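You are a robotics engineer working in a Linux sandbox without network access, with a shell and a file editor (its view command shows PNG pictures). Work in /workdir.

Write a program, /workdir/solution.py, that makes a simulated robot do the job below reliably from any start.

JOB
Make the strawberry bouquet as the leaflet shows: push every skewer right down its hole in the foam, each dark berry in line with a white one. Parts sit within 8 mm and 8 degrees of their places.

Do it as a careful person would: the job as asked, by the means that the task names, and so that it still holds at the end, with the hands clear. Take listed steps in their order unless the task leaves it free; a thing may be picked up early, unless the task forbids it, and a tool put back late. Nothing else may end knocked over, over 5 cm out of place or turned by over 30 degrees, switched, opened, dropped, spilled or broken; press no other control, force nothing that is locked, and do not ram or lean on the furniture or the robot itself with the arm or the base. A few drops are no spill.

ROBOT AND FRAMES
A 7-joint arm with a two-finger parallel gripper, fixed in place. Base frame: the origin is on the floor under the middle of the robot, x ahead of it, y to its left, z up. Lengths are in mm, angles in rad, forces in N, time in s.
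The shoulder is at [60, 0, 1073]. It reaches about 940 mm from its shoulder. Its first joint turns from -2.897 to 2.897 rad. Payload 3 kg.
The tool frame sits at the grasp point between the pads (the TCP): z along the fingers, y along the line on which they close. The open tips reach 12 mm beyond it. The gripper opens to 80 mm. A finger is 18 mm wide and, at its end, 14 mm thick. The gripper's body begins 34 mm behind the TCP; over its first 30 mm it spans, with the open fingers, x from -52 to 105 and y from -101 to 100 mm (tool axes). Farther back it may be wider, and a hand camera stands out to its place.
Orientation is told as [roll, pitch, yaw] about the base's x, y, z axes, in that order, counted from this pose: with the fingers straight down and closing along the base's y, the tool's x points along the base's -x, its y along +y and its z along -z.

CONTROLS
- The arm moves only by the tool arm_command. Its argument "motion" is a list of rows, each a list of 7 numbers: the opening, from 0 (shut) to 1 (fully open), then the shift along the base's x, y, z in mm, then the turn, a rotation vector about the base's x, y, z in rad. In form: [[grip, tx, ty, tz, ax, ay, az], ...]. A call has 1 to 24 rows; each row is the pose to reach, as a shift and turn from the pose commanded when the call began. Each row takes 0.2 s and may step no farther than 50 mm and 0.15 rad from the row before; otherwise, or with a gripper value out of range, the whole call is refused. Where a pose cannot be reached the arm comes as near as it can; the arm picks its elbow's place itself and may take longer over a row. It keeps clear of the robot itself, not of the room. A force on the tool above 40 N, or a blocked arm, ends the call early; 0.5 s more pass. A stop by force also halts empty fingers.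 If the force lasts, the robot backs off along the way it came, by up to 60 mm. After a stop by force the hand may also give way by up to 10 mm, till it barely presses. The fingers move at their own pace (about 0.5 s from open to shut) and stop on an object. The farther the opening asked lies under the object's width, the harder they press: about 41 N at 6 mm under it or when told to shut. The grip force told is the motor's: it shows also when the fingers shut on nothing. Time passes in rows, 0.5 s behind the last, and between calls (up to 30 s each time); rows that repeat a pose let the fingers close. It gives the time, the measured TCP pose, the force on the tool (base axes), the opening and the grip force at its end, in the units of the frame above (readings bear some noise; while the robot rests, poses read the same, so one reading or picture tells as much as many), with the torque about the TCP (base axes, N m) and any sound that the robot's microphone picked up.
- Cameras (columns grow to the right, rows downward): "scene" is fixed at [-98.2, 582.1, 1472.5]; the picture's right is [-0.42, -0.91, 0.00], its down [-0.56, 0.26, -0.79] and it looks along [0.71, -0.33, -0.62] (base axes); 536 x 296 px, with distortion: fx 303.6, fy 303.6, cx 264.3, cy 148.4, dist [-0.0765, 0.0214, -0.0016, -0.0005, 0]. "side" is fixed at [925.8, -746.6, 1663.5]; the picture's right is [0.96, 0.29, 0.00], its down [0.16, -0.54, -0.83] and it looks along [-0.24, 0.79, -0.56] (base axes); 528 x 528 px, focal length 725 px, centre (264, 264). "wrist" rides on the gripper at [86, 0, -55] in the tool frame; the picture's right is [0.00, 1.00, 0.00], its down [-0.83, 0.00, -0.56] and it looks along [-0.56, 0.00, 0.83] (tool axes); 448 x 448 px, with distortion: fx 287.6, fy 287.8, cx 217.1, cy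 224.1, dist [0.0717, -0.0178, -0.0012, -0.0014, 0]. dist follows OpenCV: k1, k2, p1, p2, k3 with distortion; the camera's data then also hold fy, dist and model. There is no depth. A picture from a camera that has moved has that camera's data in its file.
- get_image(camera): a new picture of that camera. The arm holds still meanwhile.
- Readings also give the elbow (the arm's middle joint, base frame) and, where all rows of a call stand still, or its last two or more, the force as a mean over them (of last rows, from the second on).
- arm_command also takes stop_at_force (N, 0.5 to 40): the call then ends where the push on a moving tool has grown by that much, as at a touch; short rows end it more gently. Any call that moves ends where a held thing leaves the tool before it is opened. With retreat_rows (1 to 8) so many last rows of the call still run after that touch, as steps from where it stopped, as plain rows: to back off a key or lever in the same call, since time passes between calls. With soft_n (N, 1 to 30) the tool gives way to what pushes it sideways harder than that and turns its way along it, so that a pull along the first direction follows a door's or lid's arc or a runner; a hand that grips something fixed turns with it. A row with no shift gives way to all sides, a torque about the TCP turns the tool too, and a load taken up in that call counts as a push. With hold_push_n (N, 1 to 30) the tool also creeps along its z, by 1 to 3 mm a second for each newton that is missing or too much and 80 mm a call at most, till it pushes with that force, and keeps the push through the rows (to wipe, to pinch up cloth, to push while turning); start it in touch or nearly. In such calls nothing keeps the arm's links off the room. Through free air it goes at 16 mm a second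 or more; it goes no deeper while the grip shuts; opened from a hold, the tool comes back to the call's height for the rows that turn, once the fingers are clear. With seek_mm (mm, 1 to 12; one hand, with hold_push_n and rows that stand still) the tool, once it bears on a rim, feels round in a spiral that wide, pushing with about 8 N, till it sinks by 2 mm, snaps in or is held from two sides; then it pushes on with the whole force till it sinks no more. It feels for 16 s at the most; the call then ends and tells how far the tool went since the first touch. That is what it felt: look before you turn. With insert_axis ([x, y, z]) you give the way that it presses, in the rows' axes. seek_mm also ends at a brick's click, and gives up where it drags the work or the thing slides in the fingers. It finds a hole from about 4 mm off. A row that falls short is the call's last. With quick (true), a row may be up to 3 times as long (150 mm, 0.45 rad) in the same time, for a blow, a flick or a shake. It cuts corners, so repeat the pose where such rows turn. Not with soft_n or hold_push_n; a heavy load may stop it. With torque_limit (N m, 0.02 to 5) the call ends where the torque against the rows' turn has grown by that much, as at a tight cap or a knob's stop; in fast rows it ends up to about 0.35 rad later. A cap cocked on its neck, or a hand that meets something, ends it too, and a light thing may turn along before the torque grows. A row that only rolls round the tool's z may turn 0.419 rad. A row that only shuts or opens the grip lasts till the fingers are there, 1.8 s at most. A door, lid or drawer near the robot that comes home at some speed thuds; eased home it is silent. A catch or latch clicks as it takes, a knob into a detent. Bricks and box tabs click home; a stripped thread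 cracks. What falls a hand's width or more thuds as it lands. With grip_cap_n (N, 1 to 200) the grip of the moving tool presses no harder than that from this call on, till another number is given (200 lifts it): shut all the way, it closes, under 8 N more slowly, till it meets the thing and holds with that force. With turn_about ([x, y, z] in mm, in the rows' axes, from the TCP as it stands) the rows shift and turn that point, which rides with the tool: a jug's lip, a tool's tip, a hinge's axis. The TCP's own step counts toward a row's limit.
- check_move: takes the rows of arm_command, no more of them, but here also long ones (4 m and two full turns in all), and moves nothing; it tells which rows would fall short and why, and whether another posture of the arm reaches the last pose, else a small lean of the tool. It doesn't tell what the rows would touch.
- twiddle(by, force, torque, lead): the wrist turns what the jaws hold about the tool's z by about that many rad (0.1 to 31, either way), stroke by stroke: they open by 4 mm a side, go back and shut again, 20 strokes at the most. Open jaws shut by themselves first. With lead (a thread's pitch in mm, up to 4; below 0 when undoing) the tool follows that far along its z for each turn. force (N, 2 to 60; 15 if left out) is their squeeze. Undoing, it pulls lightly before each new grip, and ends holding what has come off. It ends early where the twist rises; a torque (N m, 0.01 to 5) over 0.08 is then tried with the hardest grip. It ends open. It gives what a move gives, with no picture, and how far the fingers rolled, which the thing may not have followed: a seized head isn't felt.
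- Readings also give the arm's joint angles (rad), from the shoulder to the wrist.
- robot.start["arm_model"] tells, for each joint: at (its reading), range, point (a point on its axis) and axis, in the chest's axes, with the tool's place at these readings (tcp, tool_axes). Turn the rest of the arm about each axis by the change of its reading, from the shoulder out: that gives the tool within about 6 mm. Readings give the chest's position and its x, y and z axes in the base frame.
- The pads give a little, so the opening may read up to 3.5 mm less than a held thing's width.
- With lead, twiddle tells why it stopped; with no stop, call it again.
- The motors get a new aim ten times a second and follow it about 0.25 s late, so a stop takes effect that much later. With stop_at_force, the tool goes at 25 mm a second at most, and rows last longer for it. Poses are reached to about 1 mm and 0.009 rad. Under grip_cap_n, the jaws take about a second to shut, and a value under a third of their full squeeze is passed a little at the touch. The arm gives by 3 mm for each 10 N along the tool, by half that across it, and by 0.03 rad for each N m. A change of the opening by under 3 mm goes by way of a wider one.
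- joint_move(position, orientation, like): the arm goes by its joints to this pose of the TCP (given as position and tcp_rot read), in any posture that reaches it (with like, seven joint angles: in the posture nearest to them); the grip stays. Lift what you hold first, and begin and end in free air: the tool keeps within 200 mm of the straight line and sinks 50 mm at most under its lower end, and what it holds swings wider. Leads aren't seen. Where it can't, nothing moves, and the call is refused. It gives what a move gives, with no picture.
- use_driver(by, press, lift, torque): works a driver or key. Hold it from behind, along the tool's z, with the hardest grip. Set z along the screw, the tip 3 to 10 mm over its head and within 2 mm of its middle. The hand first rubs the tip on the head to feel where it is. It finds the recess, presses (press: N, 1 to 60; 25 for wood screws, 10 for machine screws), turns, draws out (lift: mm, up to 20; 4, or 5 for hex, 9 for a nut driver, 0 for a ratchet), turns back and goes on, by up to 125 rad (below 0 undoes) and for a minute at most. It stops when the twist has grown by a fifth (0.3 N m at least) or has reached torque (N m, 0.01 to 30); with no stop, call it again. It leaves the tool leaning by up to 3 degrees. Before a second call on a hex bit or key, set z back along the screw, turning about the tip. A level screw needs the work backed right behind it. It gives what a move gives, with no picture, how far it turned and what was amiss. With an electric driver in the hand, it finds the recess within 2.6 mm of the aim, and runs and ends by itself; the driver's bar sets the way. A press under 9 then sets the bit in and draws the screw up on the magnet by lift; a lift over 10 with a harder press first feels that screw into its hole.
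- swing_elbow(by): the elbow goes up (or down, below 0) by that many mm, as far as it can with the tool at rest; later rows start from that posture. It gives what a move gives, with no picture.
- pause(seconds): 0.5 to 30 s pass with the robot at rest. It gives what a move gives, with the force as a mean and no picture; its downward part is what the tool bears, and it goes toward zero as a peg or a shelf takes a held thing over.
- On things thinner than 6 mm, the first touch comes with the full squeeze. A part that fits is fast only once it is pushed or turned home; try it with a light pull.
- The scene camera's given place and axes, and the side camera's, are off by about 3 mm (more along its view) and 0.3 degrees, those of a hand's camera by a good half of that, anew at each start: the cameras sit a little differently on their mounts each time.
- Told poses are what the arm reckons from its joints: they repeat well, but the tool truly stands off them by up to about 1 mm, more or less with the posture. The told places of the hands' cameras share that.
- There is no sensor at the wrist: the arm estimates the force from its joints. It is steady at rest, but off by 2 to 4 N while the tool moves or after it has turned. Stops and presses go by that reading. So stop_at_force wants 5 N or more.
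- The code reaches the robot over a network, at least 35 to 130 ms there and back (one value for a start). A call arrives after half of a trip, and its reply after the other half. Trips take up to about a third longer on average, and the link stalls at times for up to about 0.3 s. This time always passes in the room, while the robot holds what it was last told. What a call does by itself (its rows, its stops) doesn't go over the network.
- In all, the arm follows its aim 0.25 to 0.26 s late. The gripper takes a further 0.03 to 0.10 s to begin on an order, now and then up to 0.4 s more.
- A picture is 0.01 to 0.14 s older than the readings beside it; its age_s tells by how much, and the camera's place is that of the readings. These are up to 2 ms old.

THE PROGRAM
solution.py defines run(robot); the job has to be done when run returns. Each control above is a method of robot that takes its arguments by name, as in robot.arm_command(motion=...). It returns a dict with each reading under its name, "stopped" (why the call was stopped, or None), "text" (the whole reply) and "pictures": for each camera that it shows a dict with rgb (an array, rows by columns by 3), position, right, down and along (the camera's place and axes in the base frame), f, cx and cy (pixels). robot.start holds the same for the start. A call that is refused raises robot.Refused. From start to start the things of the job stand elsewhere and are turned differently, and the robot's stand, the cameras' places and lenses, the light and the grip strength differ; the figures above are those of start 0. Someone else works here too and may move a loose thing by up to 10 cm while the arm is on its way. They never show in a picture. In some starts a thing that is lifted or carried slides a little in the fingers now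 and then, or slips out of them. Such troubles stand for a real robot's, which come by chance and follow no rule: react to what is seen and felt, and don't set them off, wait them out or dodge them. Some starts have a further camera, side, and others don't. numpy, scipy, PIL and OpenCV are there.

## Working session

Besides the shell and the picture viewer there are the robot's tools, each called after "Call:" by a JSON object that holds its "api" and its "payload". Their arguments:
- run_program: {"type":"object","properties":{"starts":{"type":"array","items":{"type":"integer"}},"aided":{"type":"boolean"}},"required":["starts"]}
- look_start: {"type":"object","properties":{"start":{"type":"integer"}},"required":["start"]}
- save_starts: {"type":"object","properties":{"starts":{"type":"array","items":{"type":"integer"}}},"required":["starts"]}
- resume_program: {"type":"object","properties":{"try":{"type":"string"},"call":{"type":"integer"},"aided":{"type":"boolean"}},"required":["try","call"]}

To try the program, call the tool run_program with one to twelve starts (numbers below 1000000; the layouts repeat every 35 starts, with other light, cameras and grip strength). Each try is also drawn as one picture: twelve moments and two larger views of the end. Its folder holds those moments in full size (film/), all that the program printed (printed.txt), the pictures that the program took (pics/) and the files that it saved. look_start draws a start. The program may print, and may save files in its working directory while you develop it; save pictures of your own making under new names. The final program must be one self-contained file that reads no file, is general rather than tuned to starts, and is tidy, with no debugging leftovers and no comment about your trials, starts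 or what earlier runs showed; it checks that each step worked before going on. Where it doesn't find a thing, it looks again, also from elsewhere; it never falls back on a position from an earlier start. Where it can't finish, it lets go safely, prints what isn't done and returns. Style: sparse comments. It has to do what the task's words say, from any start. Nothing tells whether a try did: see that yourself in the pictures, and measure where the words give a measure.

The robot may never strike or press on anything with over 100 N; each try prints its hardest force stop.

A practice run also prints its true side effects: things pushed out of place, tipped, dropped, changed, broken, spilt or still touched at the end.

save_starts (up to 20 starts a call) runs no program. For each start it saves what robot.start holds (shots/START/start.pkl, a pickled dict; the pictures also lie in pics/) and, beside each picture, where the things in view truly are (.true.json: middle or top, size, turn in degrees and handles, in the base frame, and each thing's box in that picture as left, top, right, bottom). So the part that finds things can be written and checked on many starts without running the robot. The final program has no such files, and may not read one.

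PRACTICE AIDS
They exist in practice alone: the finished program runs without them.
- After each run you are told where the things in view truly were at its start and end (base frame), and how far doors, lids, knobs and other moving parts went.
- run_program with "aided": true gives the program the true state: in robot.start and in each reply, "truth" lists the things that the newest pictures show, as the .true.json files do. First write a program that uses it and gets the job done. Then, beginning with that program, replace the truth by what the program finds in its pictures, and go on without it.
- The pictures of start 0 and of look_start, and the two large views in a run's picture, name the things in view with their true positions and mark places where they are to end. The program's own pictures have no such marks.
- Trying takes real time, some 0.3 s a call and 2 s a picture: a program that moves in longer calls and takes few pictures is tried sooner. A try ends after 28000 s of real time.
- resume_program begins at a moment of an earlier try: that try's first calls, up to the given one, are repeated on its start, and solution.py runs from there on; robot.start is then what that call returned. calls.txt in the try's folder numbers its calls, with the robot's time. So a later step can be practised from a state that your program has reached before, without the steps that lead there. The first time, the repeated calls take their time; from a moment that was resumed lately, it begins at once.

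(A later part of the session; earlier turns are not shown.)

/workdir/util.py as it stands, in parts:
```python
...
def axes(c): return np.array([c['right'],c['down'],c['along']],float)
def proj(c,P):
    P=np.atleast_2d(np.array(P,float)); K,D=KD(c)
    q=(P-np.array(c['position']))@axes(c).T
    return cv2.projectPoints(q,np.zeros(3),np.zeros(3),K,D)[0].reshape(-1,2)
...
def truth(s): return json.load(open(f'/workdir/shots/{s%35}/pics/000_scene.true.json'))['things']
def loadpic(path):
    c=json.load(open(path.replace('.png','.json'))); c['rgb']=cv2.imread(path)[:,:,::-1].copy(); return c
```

```bash
cd /workdir; head -38 runs/006_start0/printed.txt | sed 's/\.0\b//g'; cat > mont.py <<'E'
import cv2,numpy as np,glob,sys
def mont(fs,out='v/a.png',cols=4,s=1):
    ims=[]
    for f in fs:
        im=cv2.imread(f) if isinstance(f,str) else f
        im=cv2.resize(im,None,fx=s,fy=s,interpolation=cv2.INTER_CUBIC if s>1 else cv2.INTER_AREA)
        if isinstance(f,str): cv2.putText(im,f.split('/')[-1][:-4],(2,14),0,.45,(0,255,255))
        ims.append(im)
    while len(ims)%cols: ims.append(ims[0]*0)
    cv2.imwrite(out,np.vstack([np.hstack(ims[i:i+cols]) for i in range(0,len(ims),cols)]))
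if __name__=='__main__': mont(sys.argv[3:],cols=int(sys.argv[1]),s=float(sys.argv[2]))
E
python3 mont.py 4 1 $(ls runs/006_start0/pics/*wrist.png | sed -n '2,7p;14,19p')
```

```text
at 5.7 [403, 384.9, 877.3] F [-0.2, -1.9, 1.8] M [0.4, -0.01, 0.28] w 56 0 | [403, 385, 819] 0 [736, 902] []
grip 8.7 [402.9, 384.7, 877.3] F [0, -1.9, 1.7] M [0.39, 0.01, 0.25] w 35.2 9.1 | [403, 384, 819] 0 [736, 902] ['mean force: [-0.06, -1.98, 1.64]']
lift 10.4 [403.3, 384.3, 887.7] F [-1, -2, 1.5] M [0.38, -0.07, 0.01] w 35.2 8.9 | [403, 384, 829] 0 [746, 913] []
lift 11.6 [403.2, 385, 902.4] F [0, -2.3, 2.8] M [0.46, 0.21, 0.18] w 35.2 8.8 | [403, 385, 844] 0 [761, 927] []
lift 12.9 [403.2, 384.9, 922] F [0.7, -1.8, 2.2] M [0.32, 0.27, 0.07] w 35.2 8.9 | [403, 385, 864] 0 [780, 947] []
up 14.5 [402.6, 384.7, 1097.3] F [0.2, -2.2, 1.1] M [0.2, 0.13, 0.21] w 35.2 9.4 | [402, 385, 1039] 0 [956, 1122] []
pre 17.3 [494.1, 279.6, 996] F [-0.8, -1.5, 3] M [-0.15, 0.26, 0.22] w 35.2 9.3 | [517, 290, 943] 26 [859, 1027] []
in0 18.7 [498.4, 282.1, 984.8] F [0.6, 1.4, -0.9] M [0.02, -0.04, -0.04] w 35.2 9.4 | [522, 292, 932] 26 [848, 1016] []
in6 19.6 [501.4, 282.9, 979.3] F [-1, 0.3, 0.2] M [-0.04, -0.05, 0] w 35.2 9 | [525, 293, 927] 26 [843, 1011] []
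in12 20.6 [503.5, 283.7, 974.4] F [-0.2, -1.1, -0.6] M [0.14, -0.02, 0.01] w 35.2 9.3 | [526, 294, 922] 26 [837, 1006] []
in18 21.7 [506, 285.5, 968.5] F [0.6, 0.4, -1.6] M [-0.1, -0.04, -0.09] w 35.2 8.3 | [529, 295, 916] 26 [832, 1000] []
in24 22.7 [508.9, 286.3, 963] F [-0.7, -0.1, 1.3] M [0.08, -0.04, 0.05] w 35.2 8.8 | [532, 296, 910] 26 [826, 995] []
in30 23.6 [510.9, 287.2, 957.8] F [1.3, -0.2, -0.7] M [-0.1, 0.02, 0.04] w 35.2 8.6 | [534, 297, 905] 26 [821, 989] []
in36 24.6 [513.6, 288.5, 952.6] F [-0.4, 0.8, -1.4] M [0.02, -0.03, 0.01] w 35 8.3 | [536, 299, 900] 26 [815, 984] []
in40 25.5 [514.6, 289, 949] F [0.4, -0.1, 1.8] M [0.02, 0.16, -0.02] w 35 8.5 | [537, 299, 896] 26 [812, 980] []
in43 26.3 [516, 289.6, 945.7] F [-0.4, 0.1, -0.6] M [0, -0.08, 0.04] w 35 9.2 | [539, 300, 893] 26 [809, 977] []
in46 27.2 [517.3, 290.2, 943.1] F [-0.5, 0.6, -1.3] M [-0.1, 0, -0.01] w 35 8.9 | [540, 300, 890] 26 [806, 975] []
in49 28.2 [518.7, 290.4, 941.1] F [-0.7, -0.6, -0.9] M [0.06, -0.1, 0.07] w 35 8.5 | [541, 301, 888] 26 [804, 973] []
in52 28.9 [519.6, 291.3, 939.7] F [-1.1, -0.5, 3.4] M [-0.05, -0.03, -0.15] w 35 8.8 | [542, 301, 887] 26 [803, 971] []
rest 29.9 [519.5, 291.6, 939.7] F [-1, -0.4, 3.5] M [-0.09, 0.04, -0.1] w 35 8.8 | [542, 302, 887] 26 [803, 971] ['mean force: [-1.04, -0.38, 3.44]']
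open 32.6 [519.5, 291.5, 939.9] F [1.1, 0.5, 1.2] M [-0.08, 0.22, -0.06] w 50 0 | [541, 301, 886] 27 [803, 970] ['mean force: [1.09, 0.44, 1.07]']
off 33.5 [495.4, 279.9, 992.2] F [1.2, 0.8, -0.2] M [0.22, 0.11, -0.29] w 50 0.1 | [541, 301, 886] 27 [803, 970] []
at 39 [365.6, 449.9, 876.9] F [0.2, 0.9, 0.1] M [0.11, -0.11, -0.14] w 56 0 | [366, 450, 819] 0 [736, 902] []
grip 40.8 [365.7, 449.8, 876.8] F [0.4, 1.1, 0] M [0.07, -0.11, -0.14] w 34.8 41.2 | [366, 450, 819] 0 [736, 902] ['mean force: [0.42, 1.02, 0.05]']
lift 41.8 [366.3, 450.2, 886.7] F [0.4, 0.4, -0.1] M [0.18, -0.12, -0.17] w 34.8 40.6 | [367, 450, 829] 0 [746, 912] []
lift 43 [366.1, 449.6, 902] F [1.9, 0, -2] M [0.21, 0.26, -0.41] w 34.8 40.8 | [366, 450, 845] 0 [761, 928] []
lift 44.3 [365.6, 450, 922] F [0.3, -0.5, -1.7] M [0.12, 0.14, -0.37] w 34.8 41.4 | [366, 450, 864] 0 [781, 948] []
up 45.9 [365.7, 449.2, 1097.2] F [1.4, 0.3, -0.3] M [0.08, 0.08, -0.11] w 34.8 40.6 | [366, 450, 1040] 0 [956, 1123] []
pre 48.7 [491.8, 369.8, 995.8] F [-0.3, 0.5, 0.6] M [0.04, 0.02, -0.22] w 34.8 40.8 | [516, 361, 944] 26 [859, 1030] []
in0 50.1 [497.2, 367.1, 984.6] F [-0.3, 0.6, -0.3] M [-0.05, 0.08, -0.01] w 34.8 40.6 | [521, 359, 933] 26 [847, 1019] []
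in6 51 [498.9, 366.4, 979.1] F [-0.2, -0.5, -0.8] M [-0.01, -0.09, 0.02] w 34.8 41 | [523, 358, 928] 26 [842, 1013] []
in12 52 [501.7, 365.1, 973.6] F [-0.2, -0.5, -0.8] M [0.04, 0.12, -0.07] w 34.8 41.1 | [525, 356, 922] 26 [836, 1008] []
in18 53.1 [504, 364.3, 968.1] F [-0.2, -0.4, 0.2] M [0.02, 0.13, 0.1] w 34.8 41.6 | [528, 356, 916] 26 [831, 1002] []
rest 54.2 [503.9, 364.2, 968] F [0.2, -0.4, 0] M [0.03, 0.11, 0.11] w 34.8 41.1 | [528, 356, 916] 26 [831, 1002] ['mean force: [0.3, -0.44, 0.05]']
open 56 [503.9, 364.2, 968] F [0.4, -0.2, 0.3] M [-0.02, 0.07, 0.06] w 49.8 0.1 | [539, 351, 886] 27 [802, 971] ['mean force: [0.35, -0.39, 0.23]']
off 56.9 [480.1, 374, 1022.5] F [0.6, -0.8, -0.4] M [0.19, -0.06, 0.08] w 49.8 0 | [539, 351, 886] 27 [802, 971] []
at 61.9 [472.7, 422.5, 929.3] F [-4.1, 2.5, 27.9] M [-1.74, -0.76, -0.17] w 56 0 | [473, 423, 837] 0 [736, 937] []
grip 64.5 [473, 422, 928.9] F [-4.8, 0.5, 26.5] M [-1.64, -0.86, -0.28] w 32.4 18.6 | [474, 423, 837] 1 [736, 938] ['mean force: [-4.9, 0.68, 26.78]']
```

View /workdir/v/a.png

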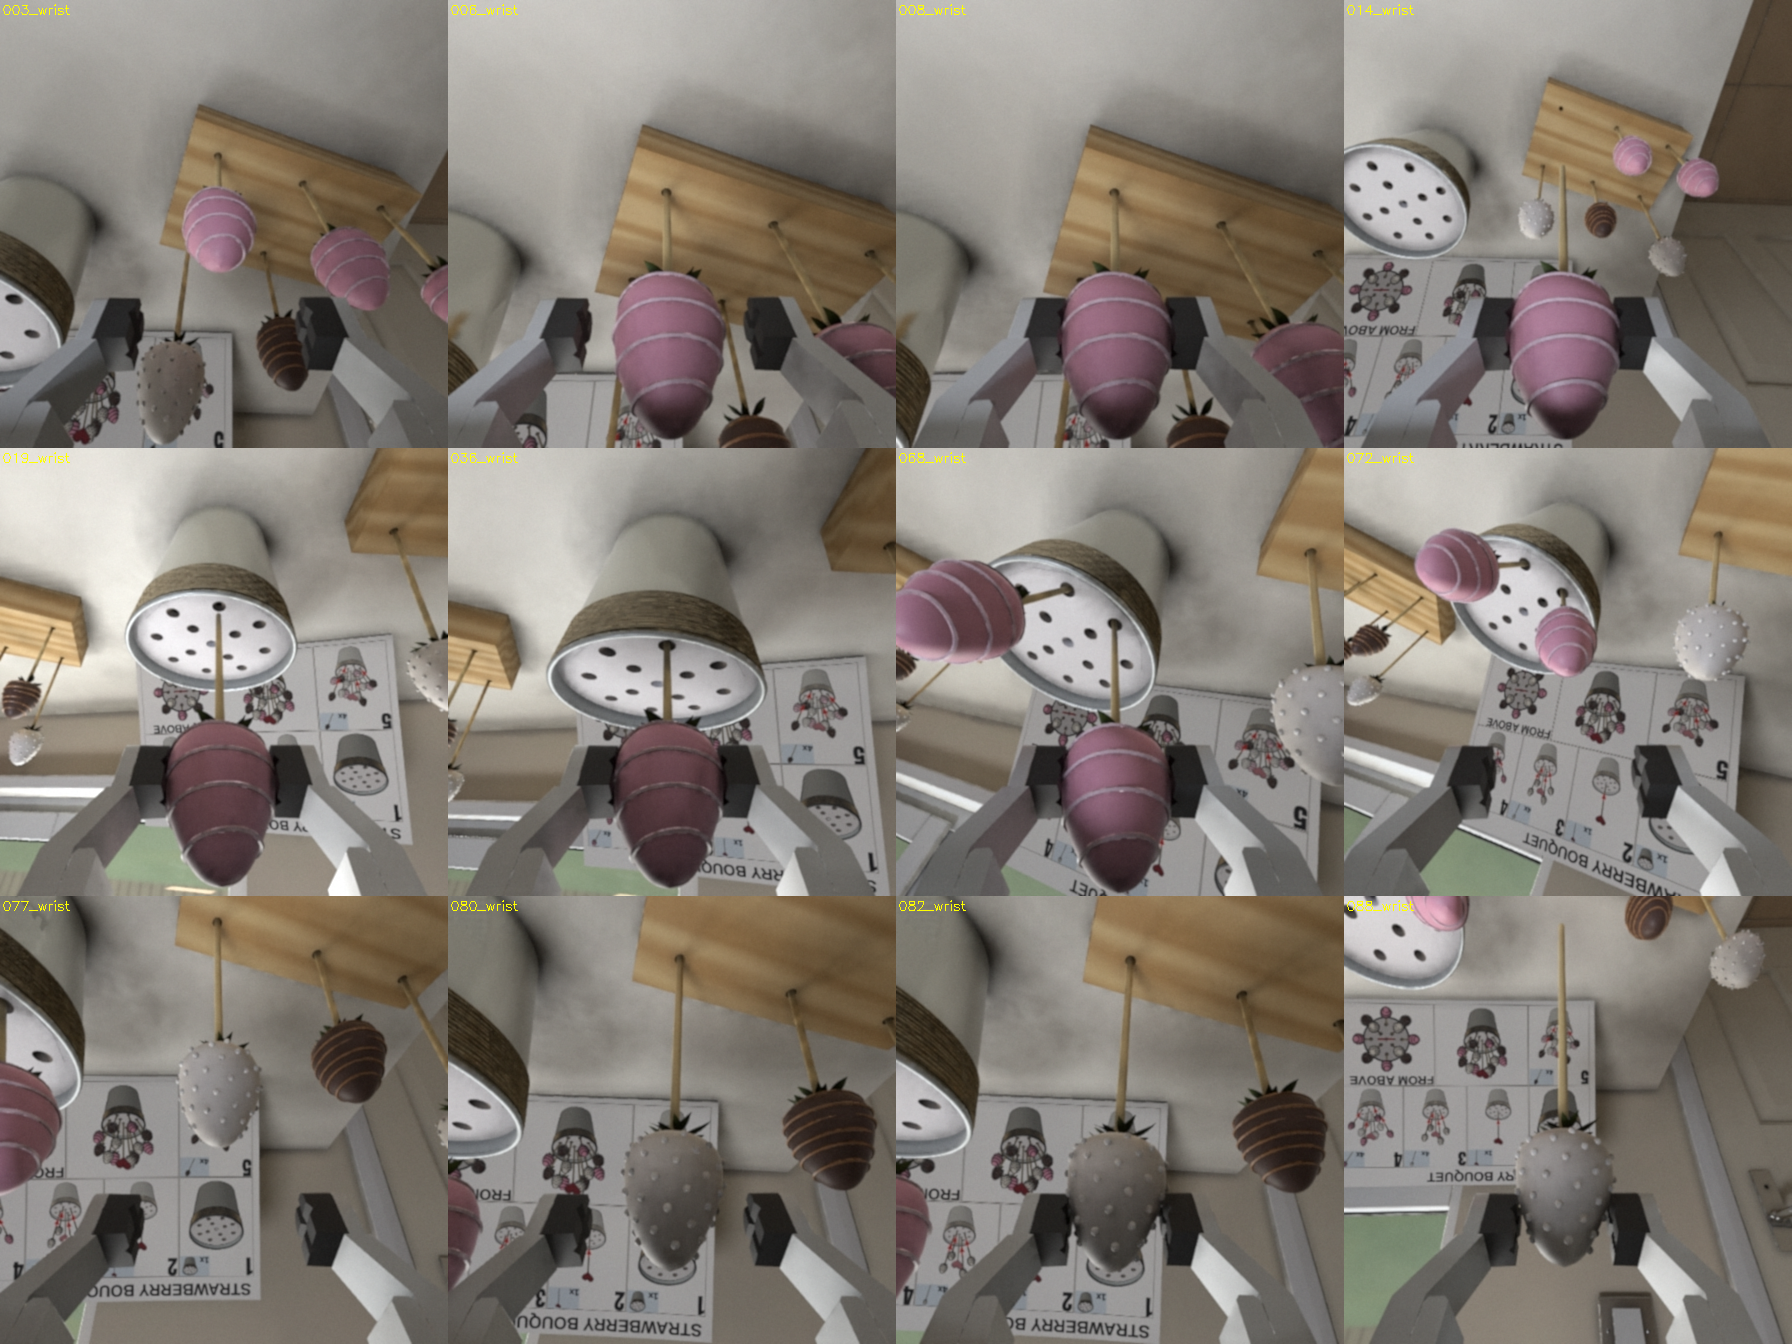

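```bash
cd /workdir; cat > m3.py <<'E'
from util import *
def fix(c,x=[0.3,2.0,-.5,.0053,-.0015,-.0011]):
    c=dict(c); A=axes(c); c['position']=c['position']+np.array(x[:3])@A; c['right'],c['down'],c['along']=Rot.from_rotvec(x[3:]).as_matrix()@A; return c
H=np.array([0,1,3,6,10,15,20,25,30,35,39,42,44]); Rr=np.array([0,3.2,6,8.6,11.3,14,15.9,17.1,17.6,17,15,11,4])
def outline(c,top):
    a=np.linspace(0,2*np.pi,48)
    P=np.stack([top[0]+Rr[:,None]*np.cos(a),top[1]+Rr[:,None]*np.sin(a),top[2]-H[:,None]+0*a],-1).reshape(-1,3)
    return cv2.convexHull(proj(c,P).astype(np.float32))[:,0]
out=[]
for f,top in [('003',(403,385,902)),('003',(366,450,902)),('006',(403,385,902)),('003',(473,423,937)),('077',(436,489,902)),('080',(436,489,902)),('080',(473,423,937)),('072',(473,423,937))]:
    c=fix(loadpic(f'runs/006_start0/pics/{f}_wrist.png')); o=outline(c,top); m=(o.max(0)+o.min(0))/2; w=(o.max(0)-o.min(0)).max()*.7
    S=220/w; M=np.array([[S,0,220-S*m[0]],[0,S,220-S*m[1]]]); im=cv2.warpAffine(c['rgb'][:,:,::-1].copy(),M,(440,440),flags=cv2.INTER_CUBIC)
    cv2.polylines(im,[np.int32(o*S+M[:,2])],True,(0,255,0)); out.append(im)
cv2.imwrite('v/a.png',np.vstack([np.hstack(out[:4]),np.hstack(out[4:])]))
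E
python3 m3.py
```

```text
(no output)
```

View /workdir/v/a.png

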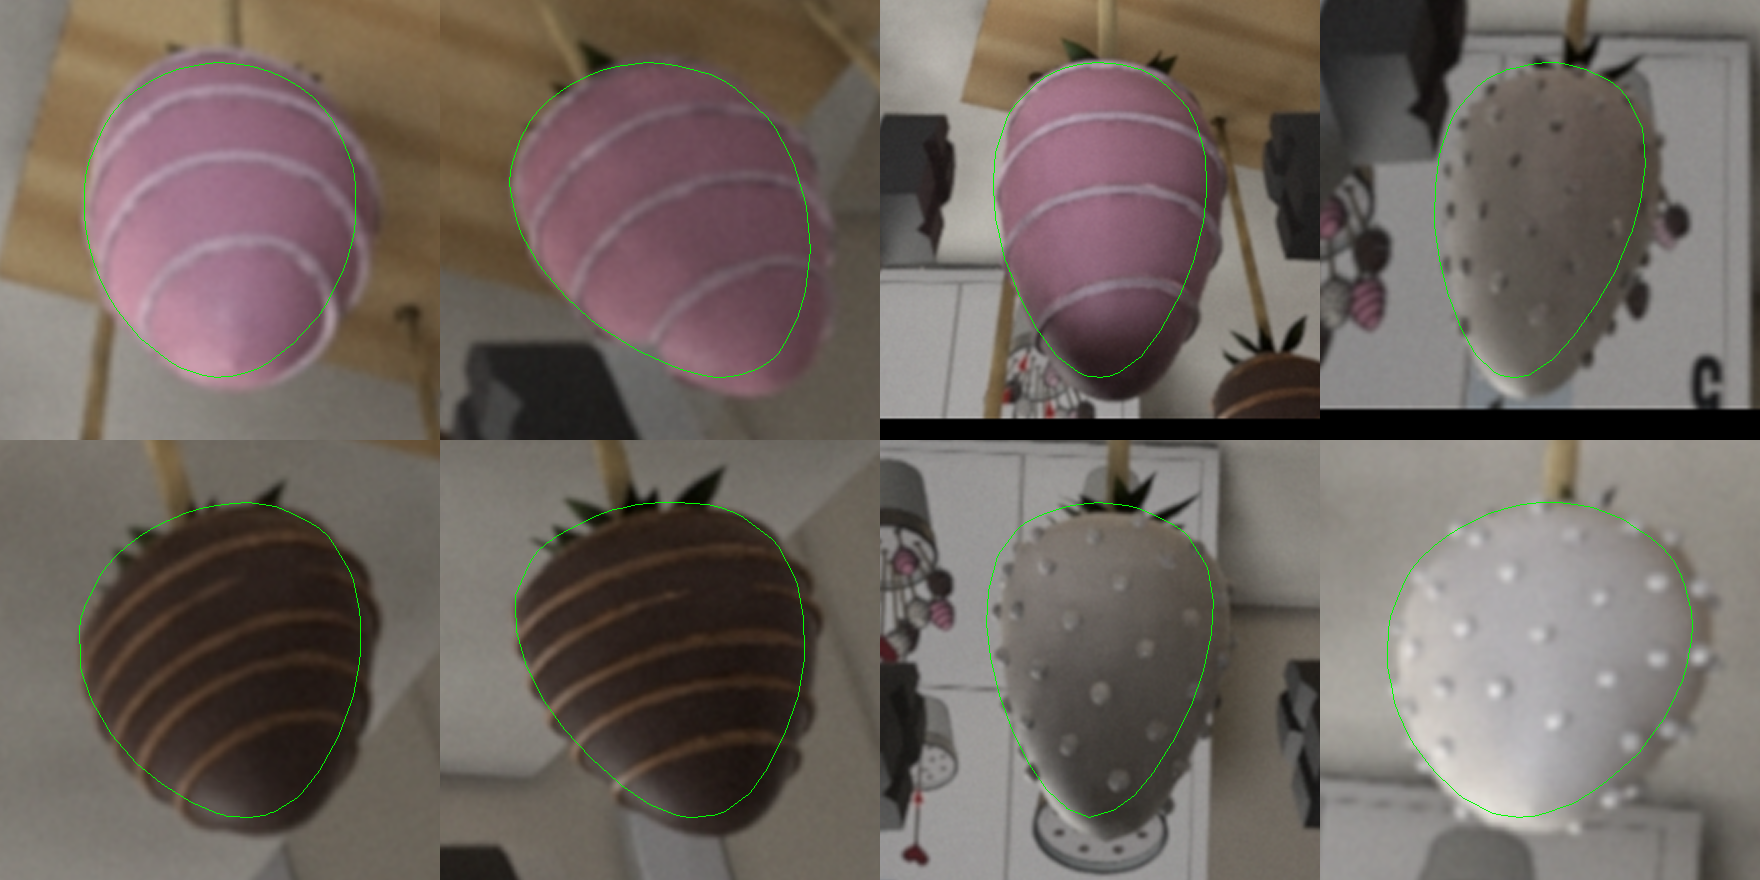

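```bash
cd /workdir; cat > study.py <<'E'
from util import *
import sys
Z=np.array([0,0,1.]); SH=np.array([60,0,1073.])
def unit(v): return v/np.linalg.norm(v,axis=-1,keepdims=True)
def box(q,c,h):
    d=np.abs(q-np.float32(c))-np.float32(h); return np.linalg.norm(np.maximum(d,0),axis=-1)+np.minimum(d.max(-1),0)
def cap(q,a,b,r):
    a=np.float32(a);b=np.float32(b); t=np.clip((q-a)@(b-a)/((b-a)@(b-a)),0,1); return np.linalg.norm(q-a-t[...,None]*(b-a),axis=-1)-r
def hand(q,w=46):
    t=q.copy(); t[...,0]=np.maximum(np.abs(q[...,0])-np.clip(-q[...,2]-34,0,70)*.19,0)
    f=q.copy(); f[...,1]=np.abs(q[...,1])-w/2
    return np.minimum.reduce([box(t,(0,0,-71),(18.5,102,37)),box(q,(-41,0,-61.5),(11,17,18)),cap(q,(92,-5,-65),(92,5,-65),17),cap(q,(30,0,-92),(85,0,-72),7),
      cap(q,(0,0,-140),(0,0,-250),46),box(f,(0,7,3),(9,7,9)),box(f,(0,17,-20),(10,9,14))])
def clear(P,R,obs):
    q=np.einsum('nmi,nij->nmj',(obs[None,:,:3]-P[:,None]).astype(np.float32),R.astype(np.float32))
    return (hand(q)-obs[:,3]).min(1)
def reach(P,R):
    z=R[...,2]; v=P-207*z-SH; al=(v*z).sum(-1); pe=v-al[...,None]*z; n=np.linalg.norm(pe,axis=-1); u=pe/n[...,None]
    q7=np.arctan2((u*R[...,1]).sum(-1),-(u*R[...,0]).sum(-1))
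    return np.hypot(n-88,al),q7
def pop(tip,ax,L):
    return np.array([[*(tip+ax*(L-d)),r] for d,r in [(8,8.5),(17,14.5),(29,18.3)]]+[[*(tip+ax*d),3] for d in np.arange(60,L-44,15)])
def heart(tip,e):
    return np.array([[*(tip+Z*(242-d)+e*s*u),3.5] for u,d in [(6,4),(13,3),(20,5),(24,11),(24,19),(19,27),(12,35),(4,43)] for s in(1,-1)]+[[*(tip+Z*d),3] for d in np.arange(60,200,15)])
def holes(c,yaw):
    out=[]
    for kind,r,t,a0,L in [('w',26,14,45,201),('p',50,26,0,166),('d',50,26,45,166)]:
        for k in range(4):
            a=yaw+np.radians(a0+90*k); e=np.array([np.cos(a),np.sin(a),0]); ax=e*np.sin(np.radians(t))+Z*np.cos(np.radians(t))
            out.append((kind,np.array([*c[:2],857])+r*e,ax,L,45/ax[2],e))
    return out
if __name__=='__main__':
  for s in [18,0,7,33]:
    T=truth(s); c=np.array(T[0]['centre']); yaw=np.radians(T[0]['yaw']); Hs=holes(c,yaw)
    ob0=[heart(np.array([*c[:2],812]),np.array([np.cos(yaw),np.sin(yaw),0]))]
    print('layout',s,np.linalg.norm(c[:2]-SH[:2]))
    for i,(kind,m,ax,L,dep,e) in enumerate(Hs):
        obs=np.vstack(ob0+[pop(h[1]-h[2]*h[4],h[2],h[3]) for j,h in enumerate(Hs) if j!=i and j//4<=i//4])
        xr=unit(e-ax*(ax@e)); F=np.array([xr,np.cross(-ax,xr),-ax]).T
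        line=f"{kind} az{np.degrees(np.arctan2(np.cross(c-SH,e)[2],(c-SH)[:2]@e[:2])):5.0f}"
        for mus,lmax in [([0],35),([-20,-10,0,10,20],35)]:
            G=np.array([(sg,mu,-l) for sg in range(-180,180,10) for l in range(-lmax,lmax+1,5) for mu in mus])
            R=F@Rot.from_euler('ZXY',G,degrees=True).as_matrix()
            for d in (dep,20):
                cl=np.full(len(G),99.); 
                for dd in (-8,d):
                    P=m+ax*(L-28-dd)-4*R[...,2]
                    rr,q7=reach(P,R); cl=np.minimum(cl,np.where((rr<714)&((q7<1.8)|(q7>2.9)),clear(P,R,obs),-99))
                k=(np.minimum(cl,15)-abs(G[:,2])*.05-abs(G[:,1])*.1).argmax()
                line+=f" | {cl[k]:4.0f} sg{G[k,0]:5d} mu{G[k,1]:3d} l{-G[k,2]:3d}"
        print(line)
E
time python3 study.py
```

```text
layout 18 692.3236237483161
w az  -24 |   16 sg  140 mu  0 l 10 |   18 sg  130 mu  0 l 10 |   16 sg  140 mu  0 l 10 |   18 sg  130 mu  0 l 10
w az   66 |   18 sg -150 mu  0 l  0 |   23 sg -180 mu  0 l  0 |   18 sg -150 mu  0 l  0 |   23 sg -180 mu  0 l  0
w az  156 |   20 sg  140 mu  0 l  0 |   23 sg -180 mu  0 l  0 |   20 sg  140 mu  0 l  0 |   23 sg -180 mu  0 l  0
w az -114 |   18 sg  -30 mu  0 l  5 |   20 sg  -30 mu  0 l  0 |   18 sg  -30 mu  0 l  5 |   20 sg  -30 mu  0 l  0
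p az  -69 |   16 sg    0 mu  0 l -5 |   18 sg -160 mu  0 l  5 |   16 sg    0 mu  0 l -5 |   18 sg -160 mu  0 l  5
p az   21 |   -2 sg -170 mu  0 l 30 |   11 sg -120 mu  0 l 35 |    4 sg -140 mu 20 l 35 |   11 sg -120 mu  0 l 35
p az  111 |   15 sg  -20 mu  0 l  0 |   15 sg -170 mu  0 l  0 |   15 sg  -20 mu  0 l  0 |   15 sg -170 mu  0 l  0
p az -159 |   15 sg  -20 mu  0 l  0 |   24 sg -160 mu  0 l  0 |   15 sg  -20 mu  0 l  0 |   24 sg -160 mu  0 l  0
d az  -24 |  -11 sg -180 mu  0 l 30 |    5 sg  -30 mu  0 l-30 |   -4 sg  -20 mu 20 l-25 |   13 sg  -30 mu 20 l-30
d az   66 |    9 sg  -50 mu  0 l 25 |   18 sg  160 mu  0 l 15 |   15 sg -160 mu 20 l  0 |   18 sg  160 mu  0 l 15
d az  156 |   11 sg -180 mu  0 l-10 |   19 sg -180 mu  0 l  0 |   15 sg -160 mu 20 l  0 |   19 sg -180 mu  0 l  0
d az -114 |   11 sg -180 mu  0 l-10 |   19 sg -180 mu  0 l  0 |   15 sg  160 mu-20 l  0 |   19 sg -180 mu  0 l  0
layout 0 632.1471347716448
w az  -52 |   20 sg  130 mu  0 l  0 |   23 sg -180 mu  0 l  0 |   20 sg  130 mu  0 l  0 |   23 sg -180 mu  0 l  0
w az   38 |   18 sg -150 mu  0 l  0 |   23 sg -180 mu  0 l  0 |   18 sg -150 mu  0 l  0 |   23 sg -180 mu  0 l  0
w az  128 |   20 sg  130 mu  0 l  0 |   23 sg -180 mu  0 l  0 |   20 sg  130 mu  0 l  0 |   23 sg -180 mu  0 l  0
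w az -142 |   18 sg -150 mu  0 l  0 |   33 sg -150 mu  0 l  0 |   18 sg -150 mu  0 l  0 |   33 sg -150 mu  0 l  0
p az  -97 |   15 sg  -20 mu  0 l  0 |   15 sg -170 mu  0 l  0 |   15 sg  -20 mu  0 l  0 |   15 sg -170 mu  0 l  0
p az   -7 |    9 sg    0 mu  0 l-15 |   21 sg  -20 mu  0 l-15 |    9 sg    0 mu  0 l-15 |   21 sg  -20 mu  0 l-15
p az   83 |   15 sg  -20 mu  0 l  0 |   15 sg -170 mu  0 l  0 |   15 sg  -20 mu  0 l  0 |   15 sg -170 mu  0 l  0
p az  173 |   17 sg -180 mu  0 l  0 |   31 sg -180 mu  0 l  0 |   17 sg -180 mu  0 l  0 |   31 sg -180 mu  0 l  0
d az  -52 |   10 sg -160 mu  0 l  0 |   19 sg -180 mu  0 l  0 |   15 sg  160 mu-20 l  0 |   19 sg -180 mu  0 l  0
d az   38 |    5 sg  170 mu  0 l 10 |   16 sg   20 mu  0 l-10 |   12 sg -160 mu 20 l  5 |   16 sg   20 mu  0 l-10
d az  128 |   11 sg -180 mu  0 l-10 |   19 sg -180 mu  0 l  0 |   15 sg -160 mu 20 l  0 |   19 sg -180 mu  0 l  0
d az -142 |   11 sg  -10 mu  0 l 25 |   18 sg  -20 mu  0 l  0 |   15 sg  -20 mu 20 l 10 |   18 sg  -20 mu  0 l  0
layout 7 685.6310961442749
w az    4 |   18 sg  150 mu  0 l 10 |   28 sg  150 mu  0 l 10 |   18 sg  150 mu  0 l 10 |   28 sg  150 mu  0 l 10
w az   94 |   18 sg -150 mu  0 l  0 |   23 sg -180 mu  0 l  0 |   18 sg -150 mu  0 l  0 |   23 sg -180 mu  0 l  0
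w az -176 |   17 sg -150 mu  0 l -5 |   23 sg -180 mu  0 l  0 |   17 sg -150 mu  0 l -5 |   23 sg -180 mu  0 l  0
w az  -86 |   18 sg  -30 mu  0 l  5 |   23 sg -180 mu  0 l  0 |   18 sg  -30 mu  0 l  5 |   23 sg -180 mu  0 l  0
p az  -41 |    5 sg    0 mu  0 l-25 |   16 sg  -20 mu  0 l-20 |   11 sg  130 mu-20 l 25 |   16 sg  -20 mu  0 l-20
p az   49 |    5 sg -100 mu  0 l 20 |   16 sg -150 mu  0 l 15 |   19 sg  170 mu 20 l -5 |   16 sg -150 mu  0 l 15
p az  139 |   15 sg  -20 mu  0 l  0 |   15 sg -170 mu  0 l  0 |   15 sg  -20 mu  0 l  0 |   15 sg -170 mu  0 l  0
p az -131 |   15 sg  -20 mu  0 l  0 |   15 sg -130 mu  0 l  0 |   15 sg  -20 mu  0 l  0 |   15 sg -130 mu  0 l  0
d az    4 |  -11 sg -180 mu  0 l 30 |    6 sg -160 mu  0 l 30 |  -11 sg -180 mu  0 l 30 |    6 sg -160 mu  0 l 30
d az   94 |   11 sg -180 mu  0 l-10 |   19 sg -180 mu  0 l  0 |   15 sg -160 mu 20 l  0 |   19 sg -180 mu  0 l  0
d az -176 |   11 sg -180 mu  0 l-10 |   19 sg -180 mu  0 l  0 |   15 sg -160 mu 20 l  0 |   19 sg -180 mu  0 l  0
d az  -86 |   11 sg -180 mu  0 l-10 |   19 sg -180 mu  0 l  0 |   15 sg  160 mu-20 l  0 |   19 sg -180 mu  0 l  0
layout 33 669.9283543782873
w az  -13 |   20 sg  140 mu  0 l  5 |   18 sg -180 mu  0 l  5 |   20 sg  140 mu  0 l  5 |   18 sg -180 mu  0 l  5
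w az   77 |   18 sg -150 mu  0 l  0 |   23 sg -180 mu  0 l  0 |   18 sg -150 mu  0 l  0 |   23 sg -180 mu  0 l  0
w az  167 |   17 sg -150 mu  0 l -5 |   23 sg -180 mu  0 l  0 |   17 sg -150 mu  0 l -5 |   23 sg -180 mu  0 l  0
w az -103 |   18 sg  -30 mu  0 l  5 |   23 sg -180 mu  0 l  0 |   18 sg  -30 mu  0 l  5 |   23 sg -180 mu  0 l  0
p az  -58 |   13 sg    0 mu  0 l-10 |   16 sg  -60 mu  0 l -5 |   18 sg   10 mu 10 l  0 |   16 sg  -60 mu  0 l -5
p az   32 |    2 sg -110 mu  0 l 25 |   16 sg   20 mu  0 l-20 |   15 sg -120 mu 20 l 30 |   16 sg   20 mu  0 l-20
p az  122 |   15 sg  -20 mu  0 l  0 |   15 sg -170 mu  0 l  0 |   15 sg  -20 mu  0 l  0 |   15 sg -170 mu  0 l  0
p az -148 |   15 sg  -20 mu  0 l  0 |   16 sg -140 mu  0 l  0 |   15 sg  -20 mu  0 l  0 |   16 sg -140 mu  0 l  0
d az  -13 |   -7 sg  170 mu  0 l 25 |    8 sg  150 mu  0 l 25 |   -2 sg -160 mu-20 l 15 |   13 sg  -30 mu 20 l-30
d az   77 |   11 sg -180 mu  0 l-10 |   19 sg -180 mu  0 l  0 |   15 sg -160 mu 20 l  0 |   19 sg -180 mu  0 l  0
d az  167 |   11 sg -180 mu  0 l-10 |   19 sg -180 mu  0 l  0 |   15 sg -160 mu 20 l  0 |   19 sg -180 mu  0 l  0
d az -103 |   11 sg -180 mu  0 l-10 |   19 sg -180 mu  0 l  0 |   15 sg  160 mu-20 l  0 |   19 sg -180 mu  0 l  0
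real	0m28.910s
user	0m27.624s
sys	0m1.121s
```

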